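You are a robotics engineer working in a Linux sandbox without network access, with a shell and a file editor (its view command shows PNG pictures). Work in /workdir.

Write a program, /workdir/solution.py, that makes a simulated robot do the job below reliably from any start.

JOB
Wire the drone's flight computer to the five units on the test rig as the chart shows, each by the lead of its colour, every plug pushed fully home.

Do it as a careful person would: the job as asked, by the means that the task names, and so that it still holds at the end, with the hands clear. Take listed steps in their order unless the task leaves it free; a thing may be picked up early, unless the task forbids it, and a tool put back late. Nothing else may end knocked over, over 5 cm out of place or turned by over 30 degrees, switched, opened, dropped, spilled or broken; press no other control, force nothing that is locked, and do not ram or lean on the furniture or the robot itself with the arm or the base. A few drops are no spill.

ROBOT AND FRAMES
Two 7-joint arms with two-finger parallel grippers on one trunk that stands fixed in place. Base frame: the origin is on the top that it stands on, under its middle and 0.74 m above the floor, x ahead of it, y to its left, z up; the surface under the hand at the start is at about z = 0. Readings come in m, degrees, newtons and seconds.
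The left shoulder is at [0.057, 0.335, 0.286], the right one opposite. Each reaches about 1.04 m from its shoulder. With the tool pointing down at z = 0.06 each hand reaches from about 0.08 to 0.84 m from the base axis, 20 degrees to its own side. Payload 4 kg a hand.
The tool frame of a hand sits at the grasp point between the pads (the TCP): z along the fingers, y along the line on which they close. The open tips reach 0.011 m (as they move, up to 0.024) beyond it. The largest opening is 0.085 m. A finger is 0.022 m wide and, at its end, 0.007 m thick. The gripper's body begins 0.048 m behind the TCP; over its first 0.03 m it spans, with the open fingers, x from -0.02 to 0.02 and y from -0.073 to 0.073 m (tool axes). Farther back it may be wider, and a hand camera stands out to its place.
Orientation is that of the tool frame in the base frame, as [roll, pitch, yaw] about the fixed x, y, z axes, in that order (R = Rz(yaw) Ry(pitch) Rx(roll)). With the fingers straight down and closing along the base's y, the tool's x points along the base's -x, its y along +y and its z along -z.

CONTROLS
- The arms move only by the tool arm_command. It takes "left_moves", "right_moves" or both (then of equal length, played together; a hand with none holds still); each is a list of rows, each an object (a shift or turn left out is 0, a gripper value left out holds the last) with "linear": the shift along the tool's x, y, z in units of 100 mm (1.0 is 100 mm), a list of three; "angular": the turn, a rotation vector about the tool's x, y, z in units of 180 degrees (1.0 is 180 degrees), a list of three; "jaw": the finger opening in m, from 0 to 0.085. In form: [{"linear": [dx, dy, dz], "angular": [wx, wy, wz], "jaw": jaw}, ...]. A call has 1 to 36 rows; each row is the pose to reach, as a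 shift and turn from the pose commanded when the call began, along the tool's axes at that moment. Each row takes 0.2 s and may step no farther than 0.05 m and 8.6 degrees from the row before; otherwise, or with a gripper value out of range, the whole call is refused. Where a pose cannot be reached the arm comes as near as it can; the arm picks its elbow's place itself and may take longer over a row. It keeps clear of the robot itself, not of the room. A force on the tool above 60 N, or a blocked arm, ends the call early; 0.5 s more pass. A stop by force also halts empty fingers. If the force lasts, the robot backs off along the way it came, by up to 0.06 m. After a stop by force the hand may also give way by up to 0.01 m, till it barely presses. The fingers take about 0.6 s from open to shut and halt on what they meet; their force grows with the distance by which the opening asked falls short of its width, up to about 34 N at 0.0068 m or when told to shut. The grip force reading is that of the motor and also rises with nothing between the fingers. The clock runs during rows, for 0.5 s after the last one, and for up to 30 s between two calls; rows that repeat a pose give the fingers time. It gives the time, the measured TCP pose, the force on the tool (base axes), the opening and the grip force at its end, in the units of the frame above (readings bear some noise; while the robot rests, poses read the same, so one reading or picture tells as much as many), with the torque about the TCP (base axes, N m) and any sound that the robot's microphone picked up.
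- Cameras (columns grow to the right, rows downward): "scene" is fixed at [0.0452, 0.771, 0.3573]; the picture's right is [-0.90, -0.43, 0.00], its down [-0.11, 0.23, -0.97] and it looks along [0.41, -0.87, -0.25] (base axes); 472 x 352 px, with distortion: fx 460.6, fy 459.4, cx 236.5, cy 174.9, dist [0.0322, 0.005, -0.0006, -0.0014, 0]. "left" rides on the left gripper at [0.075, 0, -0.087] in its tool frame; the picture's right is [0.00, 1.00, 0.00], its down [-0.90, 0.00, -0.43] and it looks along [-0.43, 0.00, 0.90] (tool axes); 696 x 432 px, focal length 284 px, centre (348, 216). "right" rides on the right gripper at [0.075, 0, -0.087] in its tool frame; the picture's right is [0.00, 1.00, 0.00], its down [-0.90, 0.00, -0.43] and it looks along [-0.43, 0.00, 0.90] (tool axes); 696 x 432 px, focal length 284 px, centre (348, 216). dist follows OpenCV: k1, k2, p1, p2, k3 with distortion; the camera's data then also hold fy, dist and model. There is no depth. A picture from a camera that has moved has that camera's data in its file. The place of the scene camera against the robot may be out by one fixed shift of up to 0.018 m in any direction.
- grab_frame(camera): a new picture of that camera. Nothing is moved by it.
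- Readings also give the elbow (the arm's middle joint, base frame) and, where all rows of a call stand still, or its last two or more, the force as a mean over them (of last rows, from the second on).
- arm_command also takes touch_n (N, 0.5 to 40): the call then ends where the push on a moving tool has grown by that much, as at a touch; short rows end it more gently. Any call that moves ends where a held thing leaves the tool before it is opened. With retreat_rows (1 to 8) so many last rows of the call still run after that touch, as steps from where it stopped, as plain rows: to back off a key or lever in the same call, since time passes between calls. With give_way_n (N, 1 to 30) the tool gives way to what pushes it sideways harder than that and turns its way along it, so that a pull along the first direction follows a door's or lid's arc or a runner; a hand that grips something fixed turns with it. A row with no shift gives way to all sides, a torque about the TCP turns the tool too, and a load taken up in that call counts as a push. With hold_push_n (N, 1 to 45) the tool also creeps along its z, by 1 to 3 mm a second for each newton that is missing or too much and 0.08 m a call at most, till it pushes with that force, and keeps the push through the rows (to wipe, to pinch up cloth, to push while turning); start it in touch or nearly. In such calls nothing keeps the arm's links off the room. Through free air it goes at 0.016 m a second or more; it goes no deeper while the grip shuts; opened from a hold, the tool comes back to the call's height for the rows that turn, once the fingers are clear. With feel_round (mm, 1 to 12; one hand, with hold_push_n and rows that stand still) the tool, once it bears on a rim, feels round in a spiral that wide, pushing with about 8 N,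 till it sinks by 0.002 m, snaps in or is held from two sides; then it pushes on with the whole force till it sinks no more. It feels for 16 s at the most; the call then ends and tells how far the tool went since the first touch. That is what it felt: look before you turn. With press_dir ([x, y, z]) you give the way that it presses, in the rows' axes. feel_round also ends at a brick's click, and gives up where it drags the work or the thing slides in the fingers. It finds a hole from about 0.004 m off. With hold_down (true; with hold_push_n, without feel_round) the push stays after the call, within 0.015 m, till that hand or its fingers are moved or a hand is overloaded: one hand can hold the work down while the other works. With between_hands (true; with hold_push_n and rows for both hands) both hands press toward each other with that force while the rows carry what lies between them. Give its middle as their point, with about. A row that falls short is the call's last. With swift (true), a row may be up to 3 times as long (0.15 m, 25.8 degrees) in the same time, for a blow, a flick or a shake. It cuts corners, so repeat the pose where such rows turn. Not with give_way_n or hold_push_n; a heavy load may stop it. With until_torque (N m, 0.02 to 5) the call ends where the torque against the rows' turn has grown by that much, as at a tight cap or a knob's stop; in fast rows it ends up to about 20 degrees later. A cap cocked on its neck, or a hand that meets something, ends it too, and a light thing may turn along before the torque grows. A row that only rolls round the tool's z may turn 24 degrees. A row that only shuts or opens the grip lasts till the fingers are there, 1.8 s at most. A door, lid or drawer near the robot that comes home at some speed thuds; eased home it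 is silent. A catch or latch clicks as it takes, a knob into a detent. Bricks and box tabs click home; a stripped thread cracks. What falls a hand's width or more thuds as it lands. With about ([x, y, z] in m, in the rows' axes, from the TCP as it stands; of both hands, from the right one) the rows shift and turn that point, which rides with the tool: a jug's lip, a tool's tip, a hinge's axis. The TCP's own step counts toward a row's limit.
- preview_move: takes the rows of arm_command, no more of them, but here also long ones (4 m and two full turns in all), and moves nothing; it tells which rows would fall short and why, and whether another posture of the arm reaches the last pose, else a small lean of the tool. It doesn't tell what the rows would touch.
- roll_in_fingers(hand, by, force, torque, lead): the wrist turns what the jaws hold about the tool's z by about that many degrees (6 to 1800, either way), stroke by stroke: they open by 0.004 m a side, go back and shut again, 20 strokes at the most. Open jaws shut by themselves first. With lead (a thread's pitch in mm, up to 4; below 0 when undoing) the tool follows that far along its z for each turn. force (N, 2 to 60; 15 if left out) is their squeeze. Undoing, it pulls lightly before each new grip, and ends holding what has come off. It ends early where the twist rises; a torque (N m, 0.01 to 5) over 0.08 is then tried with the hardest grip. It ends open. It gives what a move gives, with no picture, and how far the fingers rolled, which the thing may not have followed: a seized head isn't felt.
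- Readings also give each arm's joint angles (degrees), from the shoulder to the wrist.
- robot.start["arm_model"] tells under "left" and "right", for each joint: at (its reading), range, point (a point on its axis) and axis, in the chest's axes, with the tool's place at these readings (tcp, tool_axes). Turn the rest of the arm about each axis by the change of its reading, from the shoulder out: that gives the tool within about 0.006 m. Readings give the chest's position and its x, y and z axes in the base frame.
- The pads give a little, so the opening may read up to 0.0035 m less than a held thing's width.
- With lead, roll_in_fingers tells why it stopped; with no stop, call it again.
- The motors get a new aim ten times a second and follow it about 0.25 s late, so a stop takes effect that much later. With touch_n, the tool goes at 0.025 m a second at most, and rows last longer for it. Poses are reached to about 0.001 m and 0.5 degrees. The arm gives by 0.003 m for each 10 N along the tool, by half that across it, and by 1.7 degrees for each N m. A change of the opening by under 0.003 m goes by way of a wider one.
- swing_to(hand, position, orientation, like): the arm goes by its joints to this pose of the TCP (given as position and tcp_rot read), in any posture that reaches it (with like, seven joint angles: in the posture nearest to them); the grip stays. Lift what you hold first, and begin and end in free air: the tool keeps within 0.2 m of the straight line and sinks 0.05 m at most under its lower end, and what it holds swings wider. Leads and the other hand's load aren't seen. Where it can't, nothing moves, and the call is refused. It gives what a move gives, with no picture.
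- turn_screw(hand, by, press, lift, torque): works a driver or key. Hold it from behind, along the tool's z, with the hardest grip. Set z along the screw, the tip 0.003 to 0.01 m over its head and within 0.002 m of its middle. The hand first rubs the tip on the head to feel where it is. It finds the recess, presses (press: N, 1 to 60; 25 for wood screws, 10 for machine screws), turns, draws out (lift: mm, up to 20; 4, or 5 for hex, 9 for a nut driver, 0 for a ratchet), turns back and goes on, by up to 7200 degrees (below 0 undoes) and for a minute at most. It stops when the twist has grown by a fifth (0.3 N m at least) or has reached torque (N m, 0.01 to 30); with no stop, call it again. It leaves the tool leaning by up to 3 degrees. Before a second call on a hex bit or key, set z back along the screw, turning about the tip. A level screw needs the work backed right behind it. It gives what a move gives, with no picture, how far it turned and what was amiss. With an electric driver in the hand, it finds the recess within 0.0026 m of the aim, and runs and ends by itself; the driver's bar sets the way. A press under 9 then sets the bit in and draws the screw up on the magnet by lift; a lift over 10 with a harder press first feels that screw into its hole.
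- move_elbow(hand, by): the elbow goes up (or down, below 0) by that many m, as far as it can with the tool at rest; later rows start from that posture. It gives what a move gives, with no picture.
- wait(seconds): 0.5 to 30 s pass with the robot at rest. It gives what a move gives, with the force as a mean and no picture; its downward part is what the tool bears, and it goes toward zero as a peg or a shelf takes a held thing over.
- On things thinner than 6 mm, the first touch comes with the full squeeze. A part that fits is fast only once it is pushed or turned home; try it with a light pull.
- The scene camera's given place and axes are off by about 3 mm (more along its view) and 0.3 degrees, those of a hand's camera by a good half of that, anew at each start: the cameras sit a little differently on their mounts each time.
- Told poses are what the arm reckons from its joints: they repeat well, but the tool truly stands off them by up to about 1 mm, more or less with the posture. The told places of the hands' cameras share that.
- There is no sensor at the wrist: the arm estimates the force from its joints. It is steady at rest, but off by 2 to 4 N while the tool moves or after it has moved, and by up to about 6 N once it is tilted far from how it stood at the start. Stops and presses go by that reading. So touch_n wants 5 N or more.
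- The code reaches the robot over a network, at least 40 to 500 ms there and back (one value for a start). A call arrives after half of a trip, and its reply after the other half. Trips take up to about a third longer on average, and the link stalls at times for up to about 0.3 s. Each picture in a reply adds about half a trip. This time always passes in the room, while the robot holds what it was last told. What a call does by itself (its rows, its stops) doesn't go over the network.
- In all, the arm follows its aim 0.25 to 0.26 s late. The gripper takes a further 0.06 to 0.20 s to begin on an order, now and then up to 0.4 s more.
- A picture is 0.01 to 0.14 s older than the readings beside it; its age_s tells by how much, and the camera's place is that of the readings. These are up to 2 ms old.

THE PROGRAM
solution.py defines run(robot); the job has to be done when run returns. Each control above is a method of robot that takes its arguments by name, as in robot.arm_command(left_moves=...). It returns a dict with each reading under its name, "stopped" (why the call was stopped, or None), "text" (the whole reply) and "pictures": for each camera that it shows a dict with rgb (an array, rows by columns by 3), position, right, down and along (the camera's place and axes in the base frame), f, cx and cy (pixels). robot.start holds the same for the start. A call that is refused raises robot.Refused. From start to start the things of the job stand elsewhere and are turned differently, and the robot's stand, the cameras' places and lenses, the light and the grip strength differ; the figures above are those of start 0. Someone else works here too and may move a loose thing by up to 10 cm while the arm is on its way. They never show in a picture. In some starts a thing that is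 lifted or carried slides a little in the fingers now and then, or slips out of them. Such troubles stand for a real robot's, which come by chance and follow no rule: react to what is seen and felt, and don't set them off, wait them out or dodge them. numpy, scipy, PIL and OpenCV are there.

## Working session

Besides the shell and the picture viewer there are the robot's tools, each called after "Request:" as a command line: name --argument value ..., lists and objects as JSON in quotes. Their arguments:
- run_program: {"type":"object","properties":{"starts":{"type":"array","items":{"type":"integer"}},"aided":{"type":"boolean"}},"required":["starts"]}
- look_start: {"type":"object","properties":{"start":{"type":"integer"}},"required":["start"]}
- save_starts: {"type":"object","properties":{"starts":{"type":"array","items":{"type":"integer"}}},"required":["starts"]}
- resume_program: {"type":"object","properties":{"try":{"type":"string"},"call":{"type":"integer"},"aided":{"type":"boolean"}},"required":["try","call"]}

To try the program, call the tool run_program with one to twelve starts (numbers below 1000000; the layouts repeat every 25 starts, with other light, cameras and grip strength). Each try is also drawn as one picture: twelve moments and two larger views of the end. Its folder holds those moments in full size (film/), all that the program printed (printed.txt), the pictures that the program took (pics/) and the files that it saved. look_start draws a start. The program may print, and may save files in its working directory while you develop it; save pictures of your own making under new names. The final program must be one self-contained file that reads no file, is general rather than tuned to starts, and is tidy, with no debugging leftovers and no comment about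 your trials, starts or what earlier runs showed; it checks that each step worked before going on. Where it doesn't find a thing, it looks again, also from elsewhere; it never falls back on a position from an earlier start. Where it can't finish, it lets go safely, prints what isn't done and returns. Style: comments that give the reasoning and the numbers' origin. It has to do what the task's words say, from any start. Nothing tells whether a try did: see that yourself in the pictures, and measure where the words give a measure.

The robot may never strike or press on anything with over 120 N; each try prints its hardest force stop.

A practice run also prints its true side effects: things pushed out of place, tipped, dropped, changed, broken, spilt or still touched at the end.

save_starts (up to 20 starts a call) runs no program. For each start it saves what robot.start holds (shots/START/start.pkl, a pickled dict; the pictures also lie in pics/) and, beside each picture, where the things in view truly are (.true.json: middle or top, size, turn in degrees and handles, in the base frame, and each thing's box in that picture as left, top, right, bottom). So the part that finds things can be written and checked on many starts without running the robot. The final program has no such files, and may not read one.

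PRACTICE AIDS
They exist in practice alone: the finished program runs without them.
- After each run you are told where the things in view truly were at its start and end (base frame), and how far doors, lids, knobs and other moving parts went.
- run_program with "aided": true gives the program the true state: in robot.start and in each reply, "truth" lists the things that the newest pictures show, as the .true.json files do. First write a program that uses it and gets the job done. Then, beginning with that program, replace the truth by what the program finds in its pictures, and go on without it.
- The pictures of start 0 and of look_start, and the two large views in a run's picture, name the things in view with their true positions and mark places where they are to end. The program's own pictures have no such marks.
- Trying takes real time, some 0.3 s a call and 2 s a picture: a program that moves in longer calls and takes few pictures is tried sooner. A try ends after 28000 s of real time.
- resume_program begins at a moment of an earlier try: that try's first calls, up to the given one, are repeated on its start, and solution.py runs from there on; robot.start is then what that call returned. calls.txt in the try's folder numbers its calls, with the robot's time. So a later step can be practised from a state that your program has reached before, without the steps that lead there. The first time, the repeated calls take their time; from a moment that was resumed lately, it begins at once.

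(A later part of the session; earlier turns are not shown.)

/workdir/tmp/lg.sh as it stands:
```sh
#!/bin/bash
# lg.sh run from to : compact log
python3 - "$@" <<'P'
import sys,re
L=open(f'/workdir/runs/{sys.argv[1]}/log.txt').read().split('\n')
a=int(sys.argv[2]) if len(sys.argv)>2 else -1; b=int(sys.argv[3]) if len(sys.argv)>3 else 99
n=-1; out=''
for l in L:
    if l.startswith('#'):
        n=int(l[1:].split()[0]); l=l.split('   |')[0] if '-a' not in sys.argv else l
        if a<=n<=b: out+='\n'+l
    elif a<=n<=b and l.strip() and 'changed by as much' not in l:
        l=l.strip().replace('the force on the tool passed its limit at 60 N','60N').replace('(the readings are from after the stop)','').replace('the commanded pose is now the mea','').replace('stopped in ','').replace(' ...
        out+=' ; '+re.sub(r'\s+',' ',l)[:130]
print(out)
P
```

```bash
cd /workdir; tmp/lg.sh 010_start0 -1 19 | cut -c1-560
```

```text
 ; rig [ 0.4496 -0.0083 0. ] -0.2
#0 t=7 c5 y(-36,-62,7|96) -> y(-80,34,20|100) l[0 0 0.002] h0.095 ; close y(-36,-62,10|98) ; grip 0.0149 ; shutT[3.4 0.1 2.5]t90y0 ; laidT[ 3.4 -0.3 1.7]t90y0
#1 t=25 c19 r(-106,-136,-13|99) -> DC IN r[0 0 0.002] h0.095 ; close r(-105,-136,-14|97) ; grip 0.012 ; shutT[ 2.4 -0.6 0. ]t90y0 ; socket -1.8 -1.8 1.3 0.99 ; pushT[2.9 0.4 0.2]t90y0 ; push 0 0 9.8 True [0.1 0.3]
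#2 t=50 c36 w(-33,-294,-1|91) -> w(-80,-456,0|100) r[0 0 0.002] h0.095 ; close w(-31,-294,-2|94) ; grip 0.0172 ; shutT[-0.8 -0.2 -1.2]t90y0 ; laidT[ 0.3 0.7 -1.1]t90y0
#3 t=68 c50 w(-31,-242,25|92) -> w(-80,-505,-20|100) r[-10 0 0.002] h0.095 ; close w(-30,-243,24|99) ; grip 0.0172 ; shutT[ 0.1 0.6 -0.5]t90y1 ; laidT[ 0.8 0. -0.4]t90y0
#4 t=87 c64 r(-116,-190,-40|98) -> POWER r[0 0 0.002] h0.095 ; close r(-114,-191,-38|98) ; grip 0.012 ; shutT[ 1.1 -0.1 0.4]t90y0 ; socket -2.6 -1 1.3 0.97 ; pushT[1.2 0.1 1. ]t90y0 ; push 0 0 11.4 True [-0.1 0. ]
#5 t=114 c83 y(-46,-6,5|92) -> LIDAR r[0 0 0.002] h0.095 ; close y(-46,-7,8|99) ; grip 0.0149 ; shutT[ 2.8 -0.8 1.3]t90y0 ; socket -2 -2.2 1.3 0.41 ; pushT[2.3 0.2 1.4]t90y0 ; push 0 0 15.1 True [-1.2 0. ]
#6 t=143 c102 y(-114,-82,77|98) -> LAN l[0 0 0.002] h0.095 ; close y(-116,-84,80|98) ; grip 0.0149 ; shutT[ 3.3 -0.9 1.3]t90y0 ; socket -2 -2.4 2.3 0.57 ; pushT[3.5 0. 0.7]t89y0 ; push 0 0 12.9 True [-0.3 0.4]
#7 t=172 c121 b(-120,72,-15|97) -> USB 1 l[0 0 0.002] h0.095 ; close b(-118,72,-14|100) ; grip 0.0168 ; shutT[ 0.9 -0.2 -0.7]t90y0 ; socket -3 -2.4 1.9 0.69 ; pushT[ 0.3 -0.3 -1. ]t90y0 ; push 0 0 10.7 True [0.1 0.1]
#8 t=195 c138 g(-124,268,28|92) -> g(-80,391,0|100) l[0 0 0.002] h0.095 ; close g(-124,268,25|97) ; grip 0.014 ; shutT[ 0.6 0. -0.6]t90y0 ; laidT[ 0.8 0.4 -1.2]t90y0
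#9 t=212 c152 g(-96,222,-22|88) -> g(-80,335,0|100) l[0 0 0.002] h0.095 ; close g(-94,222,-25|99) ; grip 0.014 ; shutT[ 0.7 0. -0.6]t89y0 ; laidT[ 1. 0.5 -0.9]t89y-1
#10 t=229 c166 b(-53,115,-2|98) -> CAMERA l[0 0 0.002] h0.095 ; close b(-52,116,-1|100) ; grip 0.0172 ; shutT[ 0.3 0.3 -0.9]t90y0 ; socket -2.2 -3 1.7 1.04 ; pushT[ 0.8 0.2 -1. ]t90y0 ; push 0 0 10.3 True [-0. 0.]
#11 t=253 c183 w(-73,-448,1E|75) -> w(-65,-155,0|100) r[0 0 0.002] h0.095 ; close w(-72,-451,6|86) ; grip 0.0172 ; shutT[ 1.3 -0.1 -0.9]t90y0 ; laidT[ 1.6 0. -1. ]t89y0 ; ! c195 heard: thud
#12 t=272 c197 w(-48,-166,12|98) -> USB 2 r[0 0 0.002] h0.095 ; close w(-46,-167,13|99) ; grip 0.0172 ; shutT[0.6 0.3 2.7]t80y1 ; socket -0.8 -2.2 1.1 1.14 ; pushT[ 0.1 -0.9 1.7]t79y1 ; push 0 0 7.3 False [-0.1 1.4] ; pushT[ 0. -0.3 2.7]t80y0 ; push 0 0.002 8 False [-0.3 -0.4] ; pushT[ 0.7 -0.1 2.8]t80y0 ; push 0 -0.002 2.3 False [ 0.7 -1. ] ; pushT[ 1. -0.3 3. ]t80y0 ; push 0.0015 0 6.7 False [-1.5 1.3] ; pushT[0.3 0.4 2.6]t80y0 ; push -0.0015 0 8.3 False [1.2 1.2] ; pushT[0.7 0.4 2.2]t80y0 ; push 0 0.004 7.9 False [ 0.1 -2.5] ; pushT[ 0.9 -0.4 2. ]t80y
#13 t=347 c253 w(-70,22,30|83) -> RADIO l[0 0 0.002] h0.095 ; close w(-70,24,32|99) ; grip 0.0172 ; shutT[-0.7 -1. -1.4]t90y0 ; socket -1.6 -2.6 1.9 1.01 ; pushT[-0.4 0.8 -1.4]t89y0 ; push 0 0 13.5 True [-0.1 0.4]
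#14 t=371 c270 g(-82,336,6|91) -> g(-50,104,0|100) l[0 0 0.002] h0.095 ; close g(-81,336,4|98) ; grip 0.014 ; shutT[ 0.7 0.4 -0.2]t90y0 ; laidT[ 0.8 -0.1 -0.7]t90y0
#15 t=388 c284 g(-60,88,-26|96) -> USB-C l[0 0 0.002] h0.095 ; close g(-57,88,-31|85) ; crowded 21 ; grip 0.014 ; shutT[ 0.4 0.1 -0.5]t72y0 ; socket -1.6 -2.6 2.1 0.8 ; pushT[-0.2 -0.6 -0.1]t72y0 ; push 0 0 2.4 False [0.1 0.1] ; pushT[ 0.4 0.6 -0.6]t72y0 ; push 0 0.002 5.3 False [-0. 0.1] ; pushT[ 0. -0.1 -0.3]t72y0 ; push 0 -0.002 2.1 False [-0.3 -0.8] ; pushT[-0.1 -0.2 0.3]t72y0 ; push 0.0015 0 2 False [ 0.2 -0.2] ; pushT[ 0.4 -0.4 0.1]t72y0 ; push -0.0015 0 2 False [ 0.2 -0.1] ; pushT[0.1 0.3 0. ]t72y0 ; push 0 0.004 5.9 False [ 0.2 -1.2] ; pushT[-0.1
#16 t=458 c337 g(-83,-15,-31|97) -> USB-C r[0 0 0.002] h0.095 ; close g(-80,-19,-19|82) ; grip 0.014 ; shutT[-1.2 0.3 4.6]t68y-1 ; socket -2.8 -2.4 0.9 0.67 ; pushT[-1.4 -0.4 5.6]t68y-1 ; push 0 0 3.1 False [1.2 0.2] ; pushT[-0.9 0. 4.6]t68y0 ; push 0 0.002 5.3 False [-0.7 0.7] ; pushT[-0.7 -0.5 5.1]t69y0 ; push 0 -0.002 3.1 False [0.6 0. ] ; pushT[-0.4 -0.2 5.2]t68y0 ; push 0.0015 0 3.2 False [ 0.2 -0.2] ; pushT[-0.2 0.6 5.5]t68y0 ; push -0.0015 0 4.1 False [0.8 2. ] ; pushT[-0.8 -0.6 4.9]t70y0 ; push 0 0.004 5.7 False [-0.5 -1.4] ; pushT[-0.3 0.1 5.5]t
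#17 t=530 c390 w(-48,152,8|46) -> USB 2 l[10 0 0.007] h0.2 ; moved? []
#18 t=538 c395 g(-81,2,-19|95) -> USB-C r[0 0 0.002] h0.095 ; close g(-79,-2,-4|83) ; grip 0.014 ; shutT[-0.9 -0.7 5.4]t66y-1 ; socket -0.6 -2.4 1.3 1.16 ; pushT[-0.4 0.3 4.6]t67y-1 ; push 0 0 3.2 False [-0.1 -0.9] ; pushT[-0.9 0.2 5. ]t67y-1 ; push 0 0.002 5.9 False [0. 0.7] ; pushT[-0.5 0.2 5.2]t67y0 ; push 0 -0.002 3.4 False [ 1. -1.1] ; pushT[-0.7 0.6 4.6]t66y-1 ; push 0.0015 0 3.6 False [ 0.3 -0.3] ; pushT[-1.1 -0.6 4.3]t66y0 ; push -0.0015 0 3.7 False [ 0.6 -0.4] ; pushT[-0.6 0. 4.5]t66y0 ; push 0 0.004 6.5 False [ 0.2 -0.9] ; pushT[-1.1 0.2 5.5]t6
#19 t=611 c449 g(-80,0,-18|95) -> USB-C r[0 0 0.002] h0.095 ; close g(-78,-4,-5|82) ; grip 0.014 ; shutT[-1.9 0.2 5.5]t67y0 ; socket -1.4 -2 1.7 1.17 ; pushT[-1.4 0.6 4.8]t67y0 ; push 0 0 4.3 False [0.6 0. ] ; pushT[-1.8 0.6 5.1]t67y0 ; push 0 0.002 6.9 False [0.5 0.7] ; pushT[-2.1 0. 5.2]t67y0 ; push 0 -0.002 4.5 False [ 0.1 -0.6] ; pushT[-1.6 0.1 4.5]t67y0 ; push 0.0015 0 4.9 False [-0.1 1.1] ; pushT[-1.6 -0.5 5.2]t67y0 ; push -0.0015 0 4.8 False [1.2 1.2] ; pushT[-1.7 -0.6 5. ]t68y0 ; push 0 0.004 6.3 False [-0.1 -1.1] ; pushT[-1.4 -0.4 4.7]t67y0 ; pu
```

```bash
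cd /workdir; cat build.sh; wc -l src/*.py; cat src/a_head.py src/b_see.py
```

```text
#!/bin/bash
cd /workdir/src; cat a_head.py b_see.py c_rig.py d_arm.py e_plan.py f_job.py z_dev.py > ../solution.py; python3 -c "import sys; sys.path.insert(0,'..'); import solution"
   82 src/a_head.py
  171 src/b_see.py
   70 src/c_rig.py
  144 src/d_arm.py
  276 src/e_plan.py
  185 src/f_job.py
   46 src/z_dev.py
  974 total
"""Wire the flight computer to the five units on the test rig.

The hand cameras survey the table before every move. One plug at a time is picked from above,
lined up with its socket by eye and pushed in until it snaps home. The order keeps finished
cables from falling across plugs that are still loose; a plug that is in the way is laid aside.

Lengths are in m, angles in degrees. Unless said otherwise, places are in the rig's frame: the
origin lies on the table under the middle of the computer's front, x points into the rig, y runs
along it to the left and z is up. Loose things therefore have x < 0.
"""
from collections import namedtuple

import cv2
import numpy as np
from scipy.spatial.transform import Rotation

# The chart's five rows, as (computer's port, unit), in the order of work: the short hauls first,
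# and on the computer from the outer ports inward, so that no cable crosses in front of an empty port.
CHART = {
    'red': ('DC IN', 'POWER'),
    'yellow': ('LAN', 'LIDAR'),
    'blue': ('USB 1', 'CAMERA'),
    'white': ('USB 2', 'RADIO'),
    'green': ('USB-C', 'PILOT'),
}

# The rig is one rigid piece. Its sockets' places and the sizes below were measured in close
# pictures; where the rig stands is found anew each time.
SOCKET_Y = {'CAMERA': 0.29, 'RADIO': 0.16, 'USB 1': 0.068, 'USB 2': 0.034, 'USB-C': 0.0,
            'LAN': -0.034, 'DC IN': -0.068, 'PILOT': -0.165, 'LIDAR': -0.26, 'POWER': -0.355}
SOCKET_Z = 0.036
RIG_Y = (-0.425, 0.36)      # the ends of the mounting plate, whose front edge is flush with the units
PLATE_TOP = 0.011
PILOT_BOX = (0.067, 0.06)   # depth and height of the orange unit

# width and height of the coloured body; tip: from its middle to the end of the metal nose;
# depth: how far the nose goes in; mouth: width and height of the socket's dark opening
Shape = namedtuple('Shape', 'width height tip depth mouth')
SHAPE = {
    'blue': Shape(0.017, 0.010, 0.025, 0.009, (0.013, 0.0055)),
    'white': Shape(0.017, 0.010, 0.025, 0.009, (0.013, 0.0055)),
    'green': Shape(0.014, 0.009, 0.021, 0.007, (0.0095, 0.0035)),
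    'yellow': Shape(0.015, 0.013, 0.027, 0.0125, (0.013, 0.010)),
    'red': Shape(0.012, 0.012, 0.025, 0.009, (0.006, 0.006)),
}
BODY = 0.028                # length of every plug's body

# xy: middle of the body; yaw: where the nose points; on_edge: it lies on a narrow side
Plug = namedtuple('Plug', 'colour xy yaw score on_edge', defaults=(1.0, False))


def ramp(value, low, high):
    """0 at low, 1 at high, linear in between."""
    return np.clip((value - low) / (high - low), 0, 1)


def wrap(angle):
    return (angle + 180) % 360 - 180


def heading(yaw):
    return np.array([np.cos(np.radians(yaw)), np.sin(np.radians(yaw))])


def grid(*axes):
    """Every combination of the values on the axes, along the last dimension."""
    return np.stack(np.meshgrid(*axes, indexing='ij'), -1)


class Frame:
    """A frame on the table, given by its origin and yaw in the base frame."""

    def __init__(self, x=0.0, y=0.0, yaw=0.0):
        self.origin = np.array([x, y, 0.0])
        self.axes = Rotation.from_euler('z', yaw, degrees=True).as_matrix()

    def from_base(self, point):
        return (np.asarray(point) - self.origin) @ self.axes

    def to_base(self, point):
        return self.origin + np.asarray(point) @ self.axes.T


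# ---------------------------------------------------------------------------------- seeing

class Picture:
    """A hand camera's picture, with the camera's place in the given frame."""

    def __init__(self, data, frame):
        self.rgb = data['rgb']
        self.place = frame.from_base(data['position'])
        self.axes = np.array([data['right'], data['down'], data['along']]) @ frame.axes
        self.focal = data['f']
        self.centre = np.array([data['cx'], data['cy']]) - 0.5      # pixel indices count from 0.5

    def pixel(self, points):
        seen = (points - self.place) @ self.axes.T
        return self.centre + self.focal * seen[..., :2] / np.maximum(seen[..., 2:], 1e-3)

    def on_level(self, pixels, z):
        rays = (pixels - self.centre) / self.focal @ self.axes[:2] + self.axes[2]
        return self.place + rays * (z - self.place[2]) / rays[..., 2:]

    def log_colour(self, points):
        """Log RGB at a 2-D array of points. Differences of logs don't depend on light or colour cast."""
        uv = self.pixel(points).astype(np.float32)
        rgb = cv2.remap(self.rgb.astype(np.float32), uv[..., 0], uv[..., 1], cv2.INTER_LINEAR)
        return np.log(rgb + 4)

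    def shows(self, points):
        """Whether points lie in the part of the picture that the hand's own fingers leave free."""
        uv = self.pixel(points)
        return (uv >= 0).all(-1) & (uv[..., 0] < self.rgb.shape[1] - 1) & (uv[..., 1] < 234)


class TableMap:
    """The table in front of the rig seen from above, as one layer of 0..1 for each lead's colour."""

    CELL = 0.001
    LEVEL = 0.005       # half a plug's height

    def __init__(self, picture, low, high, seated=()):
        self.picture, self.low = picture, np.array(low)
        points = grid(np.arange(low[0], high[0], self.CELL), np.arange(low[1], high[1], self.CELL),
                      [self.LEVEL])[:, :, 0]
        on_rig = (points[..., 0] > -0.002) & (points[..., 1] > RIG_Y[0]) & (points[..., 1] < RIG_Y[1])
        self.seen = picture.shows(points) & ~on_rig
        colour = picture.log_colour(points)
        self.layers = self._classify(colour - self._bare_table(colour))
        self.clutter = np.max(list(self.layers.values()), 0)
        self.loose = np.ones_like(self.clutter)         # 0 where a seated plug hides the table
        for socket in seated:
            corners = self._on_map(grid([0.0, -0.034], SOCKET_Y[socket] + np.array([-0.01, 0.01]), [0.03, 0.043]))
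            cells = ((corners.reshape(-1, 2) - self.low) / self.CELL).astype(np.int32)
            cv2.fillConvexPoly(self.loose, cv2.convexHull(cells[:, ::-1].copy()), 0)

    def _on_map(self, points):
        """Where raised points appear on the map."""
        return self.picture.on_level(self.picture.pixel(points), self.LEVEL)[..., :2]

    def _bare_table(self, colour):
        """The table's own colour at each cell: a median over 60 mm, which follows glare and shadows."""
        usual = np.median(colour[self.seen], 0) if self.seen.any() else colour[0, 0]
        tint = colour - usual
        plain = self.seen & (np.ptp(tint, axis=-1) < 0.3)
        coarse = np.where(plain[..., None], colour, usual)[::4, ::4]
        coarse = cv2.medianBlur((coarse * 45).astype(np.uint8), 15)     # 45: log 259 fits a byte
        return cv2.resize((coarse.astype(np.float32) + 0.5) / 45, colour.shape[1::-1])

    def _classify(self, against_table):
        # Log ratios (R/G, B/G) of the leads against the table: red (0.9, 0.1), yellow (0.07, -1.0),
        # green (-0.8, -0.3), blue (-0.45, 0.7), white (-0.07, 0.16) and lighter. The ramps sit at
        # about a third of those, where a blurred edge or a sheen still passes.
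        red, green, blue = np.moveaxis(against_table, -1, 0)
        a, b = red - green, blue - green
        layers = {
            'red': ramp(a, 0.15, 0.45) * ramp(b, -0.4, -0.25),
            'yellow': ramp(-b, 0.15, 0.5) * ramp(np.abs(a - 0.07), 0.35, 0.25),
            'green': ramp(-a, 0.15, 0.45) * ramp(b, 0.1, -0.05),
            'blue': ramp(b, 0.25, 0.5),
            'white': ramp(b - a, 0.06, 0.15) * ramp(b - a, 0.5, 0.35) * ramp(b, 0.0, 0.05) * ramp(green, -0.08, 0.08),
        }
        return {name: (layer * self.seen).astype(np.float32) for name, layer in layers.items()}

    def at(self, layer, xy):
        """A layer's values at a 2-D array of places; 0 off the map."""
        cell = ((xy - self.low) / self.CELL).astype(np.float32)
        return cv2.remap(layer, cell[..., 1], cell[..., 0], cv2.INTER_LINEAR)

    def plugs(self, colour):
        """All plugs of a colour, the best first. A body is three cables thick, so it survives a blur."""
        layer = self.layers[colour] * self.loose
        thick = cv2.blur(layer, (9, 9))
        found = []
        for _ in range(12):
            _, most, _, (j, i) = cv2.minMaxLoc(thick)
            if most < 0.7:
                break
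            near = self.low + np.array([i, j]) * self.CELL
            plug = self._fit(layer, colour, near, False)
            if plug.score < 0.85 and SHAPE[colour].width - SHAPE[colour].height > 0.003:
                plug = max(plug, self._fit(layer, colour, near, True), key=lambda p: p.score)
            cv2.circle(thick, (j, i), 8, 0, -1)
            if plug.score > 0.45:
                found.append(plug)
                for along in (-0.008, 0, 0.008):
                    i, j = ((plug.xy + along * heading(plug.yaw) - self.low) / self.CELL).astype(int)
                    cv2.circle(thick, (int(j), int(i)), 8, 0, -1)
        return distinct(found)

    def _fit(self, layer, colour, near, on_edge):
        """The pose of the plug's outline that matches the layer best, searched from coarse to fine."""
        shape = SHAPE[colour]
        if on_edge:
            shape = shape._replace(width=shape.height, height=shape.width)
        best = np.array([*near, 0.0])
        for steps in ((np.arange(-12, 13, 3), np.arange(-180, 180, 15)),
                      (np.arange(-3, 4, 1), np.arange(-12, 13, 4)),
                      (np.arange(-1, 1.1, 0.5), np.arange(-4, 5, 1))):
            poses = best + grid(steps[0] / 1000, steps[0] / 1000, steps[1]).reshape(-1, 3)
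            scores = self._match(layer, shape, poses)
            best = poses[np.argmax(scores)]
        return Plug(colour, best[:2], wrap(best[2]), float(scores.max()) - 0.08 * on_edge, on_edge)

    def _match(self, layer, shape, poses):
        """1 where the colour fills the body and the boot and ends at the outline, about 0 for no match."""
        half, end = shape.width / 2, BODY / 2
        # Each row: place along and across the plug, the outline's outward normal there, weight.
        rows = []
        for side in (-1, 1):
            for gap in (0.0015, 0.003):
                for inside in (-1, 1):
                    out = -inside * gap
                    rows += [(x, side * (half + out), 0, side, inside) for x in np.linspace(-0.011, 0.011, 5)]
                    rows += [(end + out, side * y, 1, 0, inside) for y in (0.3 * half, 0.75 * half)]
                    rows += [(-end - out, side * max(0.8 * half, 0.0055), -1, 0, 2 * inside)]
            rows += [(-end - x, side * 0.007, 0, 0, -1) for x in (0.006, 0.010, 0.014)]     # beside the boot
            rows += [(shape.tip + 0.004, side * 0.001, 0, 0, -2)]                           # beyond the nose
        rows += [(-end - x, 0, 0, 0, 2) for x in (0.003, 0.006, 0.009, 0.012, 0.016)]       # boot and cable
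        rows = np.array(rows)

        ahead = heading(poses[:, 2]).T[:, None]
        across = ahead[..., ::-1] * [-1, 1]
        places = poses[:, None, :2] + rows[:, :1] * ahead + rows[:, 1:2] * across
        normals = rows[:, 2:3] * ahead + rows[:, 3:4] * across
        # Seen aslant, the outline is the body's top edge on the far side and its foot on the near side.
        eye = self.picture.place
        slant = (poses[0, :2] - eye[:2]) / (eye[2] - self.LEVEL)
        level = shape.height * (0.5 + 0.4 * np.sign(normals @ slant))
        places += (level - self.LEVEL)[..., None] * slant
        weights = rows[:, 4]
        return self.at(layer, places) @ weights / weights[weights > 0].sum()

    def holds(self, socket, colour):
        """Whether a plug of the colour sits in the socket; None if the map doesn't cover the place."""
        top = SOCKET_Z + SHAPE[colour].height / 2
        places = self._on_map(grid(np.linspace(-0.026, -0.016, 6), SOCKET_Y[socket] + np.linspace(-0.003, 0.003, 3), [top]))
        if self.at(self.seen.astype(np.float32), places[:, :, 0]).min() < 0.5:
            return None
        return bool(self.at(self.layers[colour], places[:, :, 0]).mean() > 0.4)


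def distinct(plugs):
    """Of sightings that overlap keep the best; two real plugs are at least a body's width apart."""
    kept = []
    for plug in sorted(plugs, key=lambda p: -p.score):
        def overlaps(other):
            offset = plug.xy - other.xy
            return abs(offset @ heading(other.yaw)) < 0.02 and abs(offset @ heading(other.yaw + 90)) < 0.008
        if not any(other.colour == plug.colour and overlaps(other) for other in kept):
            kept.append(plug)
    return kept
```

```bash
cd /workdir; cat src/c_rig.py src/d_arm.py
```

```text
def spot_rig(data):
    """The rig's rough frame from its one orange unit, or None if that isn't in full view."""
    picture = Picture(data, Frame())
    hsv = cv2.cvtColor(picture.rgb, cv2.COLOR_RGB2HSV)
    orange = cv2.morphologyEx(cv2.inRange(hsv, (6, 151, 91), (15, 255, 255)), cv2.MORPH_OPEN, np.ones((5, 5)))
    count, labels, stats, _ = cv2.connectedComponentsWithStats(orange)
    if count < 2:
        return None
    pixels = np.argwhere(labels == 1 + np.argmax(stats[1:, cv2.CC_STAT_AREA]))[:, ::-1]
    top = picture.on_level(pixels, PILOT_BOX[1])
    (front, right), (back, left) = np.percentile(top[:, :2], [1, 99], axis=0)
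    if not (0.055 < back - front < 0.12 and 0.042 < left - right < 0.10):
        return None
    return Frame(back - PILOT_BOX[0], (left + right) / 2 - SOCKET_Y['PILOT'])


def square_up(rough, data):
    """Fit the frame to the plate's long front edge, where the table's beige turns to grey metal."""
    picture = Picture(data, rough)
    pivot = SOCKET_Y['PILOT']
    xs, ys = np.arange(-0.02, 0.02, 0.0005), np.arange(RIG_Y[0] + 0.02, 0.2, 0.004)
    yaws = np.arange(-10, 10.01, 0.1)
    table = np.median(picture.log_colour(grid(xs - 0.05, ys, [0.0])[:, :, 0]), (0, 1))
    edge = []
    for yaw in yaws:
        points = grid(xs, ys, [PLATE_TOP])[:, :, 0]
        points[..., 0] -= np.tan(np.radians(yaw)) * (points[..., 1] - pivot)
        colour = picture.log_colour(points)
        tint = np.ptp(colour - table, axis=-1)
        edge.append(np.gradient(ramp(tint, 0.05, 0.2), axis=0).sum(1))
    edge = cv2.GaussianBlur(np.array(edge), (0, 0), 2)
    k, i = np.unravel_index(np.argmax(edge), edge.shape)
    origin = rough.to_base([xs[i], pivot, 0])[:2] - pivot * heading(yaws[k] + 90)
    return Frame(*origin, yaws[k])


def socket_offset(picture, colour, grip):
    """How far the socket lies to the left of the plug held before it, or None if it doesn't show.

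    Both are read from one picture, so the camera's mounting error cancels.
    """
    step = 0.0002
    # The pads and the plug between them are mirror images about the plug's axis.
    ys = np.arange(-0.02, 0.02, step)
    points = grid(np.arange(-0.016, 0.004, 0.0005), ys, [SHAPE[colour].height / 2])[:, :, 0] + grip
    edges = np.abs(np.gradient(cv2.GaussianBlur(picture.log_colour(points), (0, 0), 2), axis=1)).sum(-1)
    edges = np.sqrt(edges) - np.sqrt(edges).mean()
    shifts = np.arange(-20, 21)
    mirror = [(edges[:, 20 + s:len(ys) - 20 + s] * edges[:, 20 + s:len(ys) - 20 + s][:, ::-1]).sum() for s in shifts]
    plug_y = grip[1] + ys.mean() + step * shifts[np.argmax(mirror)]

    # The socket's mouth mirrors the black gripper: look for a dark patch in a lighter frame.
    ys, zs = plug_y + np.arange(-0.016, 0.016, step), SOCKET_Z + np.arange(-0.012, 0.012, step)
    light = picture.log_colour(grid([0.0], ys, zs)[0]).max(-1)
    w, h = np.round(np.array(SHAPE[colour].mouth) / step / 2).astype(int)
    rim = 8

    def patch(wide, high, dy=0, dz=0):
        return np.roll(cv2.blur(light, (high, wide)), (-dy, -dz), (0, 1))
    inside = patch(2 * w - 1, 2 * h - 1)
    sides = [patch(rim - 1, 2 * h - 1, s * (w + rim // 2), 0) for s in (-1, 1)]
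    sides += [patch(2 * w - 1, rim - 1, 0, s * (h + rim // 2)) for s in (-1, 1)]
    contrast = 0.5 * np.mean(sides, 0) + 0.5 * np.min(sides, 0) - inside
    contrast[np.abs(ys - plug_y) > 0.007] = 0
    contrast[:, np.abs(zs - SOCKET_Z) > 0.0065] = 0
    j, k = np.unravel_index(np.argmax(contrast), contrast.shape)
    note('socket', *(1000 * np.array([ys[j] - plug_y, zs[k] - SOCKET_Z, plug_y - grip[1]])).round(1), round(float(contrast[j, k]), 2))
    return ys[j] - plug_y if contrast[j, k] > 0.3 else None


# ---------------------------------------------------------------------------------- moving
# A pose is [x, y, z, yaw, lean] of the TCP. At yaw 0 the fingers close along y and the camera
# rides behind them; with a lean above 0 they point ahead as well as down.

FINGERS_DOWN = np.diag([-1.0, 1.0, -1.0])
WRIST = 0.31                # from the TCP to the wrist's middle, by the arm's model
REACH = (0.262, 0.715)      # shoulder to wrist: the elbow's range gives 0.243 to 0.735
TIP = 0.024                 # the shut fingertips lie this far beyond the TCP


def tool_axes(yaw, lean):
    return Rotation.from_euler('yz', [-lean, yaw], degrees=True).as_matrix() @ FINGERS_DOWN


class Arm:
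    def __init__(self, body, side):
        self.body, self.side = body, side
        self.sign = 1 if side == 'left' else -1
        self.shoulder = np.array([0.057, 0.335 * self.sign, 0.286])
        self.aim = None     # commanded position and axes in the base frame; rows count from it

    def read(self, reply):
        self.measured = (np.array(reply[self.side + '_position']),
                         Rotation.from_euler('xyz', reply[self.side + '_tcp_rot'], degrees=True).as_matrix())
        self.opening = reply[self.side + '_gripper_width']
        self.joints = reply[self.side + '_joint angles']

    def _as_pose(self, position, axes):
        axes = self.body.frame.axes.T @ axes
        yaw = np.degrees(np.arctan2(-axes[0, 1], axes[1, 1]))
        lean = np.degrees(np.arctan2(axes[:2, 2] @ heading(yaw), -axes[2, 2]))
        return np.array([*self.body.frame.from_base(position), yaw, lean])

    @property
    def pose(self):
        return self._as_pose(*self.measured)

    @property
    def aimed(self):
        return self._as_pose(*self.aim)

    def in_base(self, pose):
        frame = self.body.frame
        return frame.to_base(pose[:3]), frame.axes @ tool_axes(*pose[3:])

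    def reaches(self, pose):
        position, axes = self.in_base(pose)
        wrist = position - WRIST * axes[:, 2] - self.shoulder
        # With the elbow out, the last joint meets its stop once the hand is turned inward by about
        # 30 degrees from the arm's own direction. Outward there is plenty of room.
        inward = self.sign * (np.degrees(np.arctan2(wrist[1], wrist[0])) - pose[3])
        return REACH[0] < np.linalg.norm(wrist) < REACH[1] and inward < 27 and abs(pose[3]) < 172

    def steps(self, poses, step):
        """The way through the poses, cut into rows of allowed size (0.05 m and 8.6 degrees at most)."""
        way, last = [], self.aimed
        for pose in np.array(poses, float):
            change = pose - last
            count = int(max(1, np.ceil(np.linalg.norm(change[:3]) / step), np.ceil(np.linalg.norm(change[3:]) / 7)))
            way += [last + change * (k + 1) / count for k in range(count)]
            last = pose
        return way

    def row(self, pose, jaw):
        position, axes = self.in_base(pose)
        row = {'linear': (10 * (position - self.aim[0]) @ self.aim[1]).tolist(),
               'angular': (Rotation.from_matrix(self.aim[1].T @ axes).as_rotvec() / np.pi).tolist()}
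        return row if jaw is None else {**row, 'jaw': float(jaw)}

    def move(self, *poses, jaw=None, **options):
        return self.body.move({self: poses}, {self: jaw}, **options)

    def corrected(self, pose):
        """The aim that should bring the hand to a pose nearby, given what it now misses its aim by."""
        return self.aimed + np.array(pose) - self.pose

    def grip(self, jaw):
        return self.move(self.aimed, jaw=jaw)

    def snapshot(self):
        return self.body.robot.grab_frame(camera=self.side)['pictures'][self.side]

    def picture(self):
        return Picture(self.snapshot(), self.body.frame)


class Body:
    """Both arms, and what the robot has reported since the log was last cleared."""

    def __init__(self, robot):
        self.robot, self.frame, self.log = robot, Frame(), ''
        self.arms = self.left, self.right = Arm(self, 'left'), Arm(self, 'right')
        for arm in self.arms:
            arm.read(robot.start)
            arm.aim = arm.measured

    def other(self, arm):
        return self.right if arm is self.left else self.left

    def _take(self, reply):
        self.log += reply['text']
        for arm in self.arms:
            arm.read(reply)
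            # After a stop, or a pose out of reach, the robot counts from where the hand really is.
            if np.linalg.norm(arm.aim[0] - arm.measured[0]) > 0.006 or (
                    reply['stopped'] and f'{arm.side} hand' in reply['stopped']):
                arm.aim = arm.measured

    def move(self, ways, jaws, step=0.045, **options):
        """Take the arms through their poses together. False if the move was stopped."""
        ways = {arm: arm.steps(poses, step) for arm, poses in ways.items()}
        length = max(map(len, ways.values()))
        for first in range(0, length, 36):
            moves = {}
            for arm, way in ways.items():
                part = [way[min(k, len(way) - 1)] for k in range(first, min(first + 36, length))]
                moves[arm.side + '_moves'] = [arm.row(pose, jaws.get(arm)) for pose in part]
                arm.aim = arm.in_base(part[-1])
            reply = self.robot.arm_command(**moves, **options)
            self._take(reply)
            if reply['stopped']:
                for arm in ways:
                    if 'now the measured one' in reply['text']:
                        arm.aim = arm.measured
                return False
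        return True

    def straighten(self, arm, pose):
        """Swing back to the usual elbow-out posture, which the reach rule assumes, if the arm has left it."""
        _, lift, roll, _, _, _, last = arm.joints
        if lift > 12 and -115 < roll < -30 and last > 0:
            return
        position, axes = arm.in_base(pose)
        try:
            reply = self.robot.swing_to(hand=arm.side, position=position.tolist(),
                                        orientation=Rotation.from_matrix(axes).as_euler('xyz', degrees=True).tolist(),
                                        like=[-40, 35, -65, 95, 30, 75, 140])
        except self.robot.Refused:
            return
        self._take(reply)
        arm.aim = arm.measured
        note('swung', arm.side, arm.joints)
```

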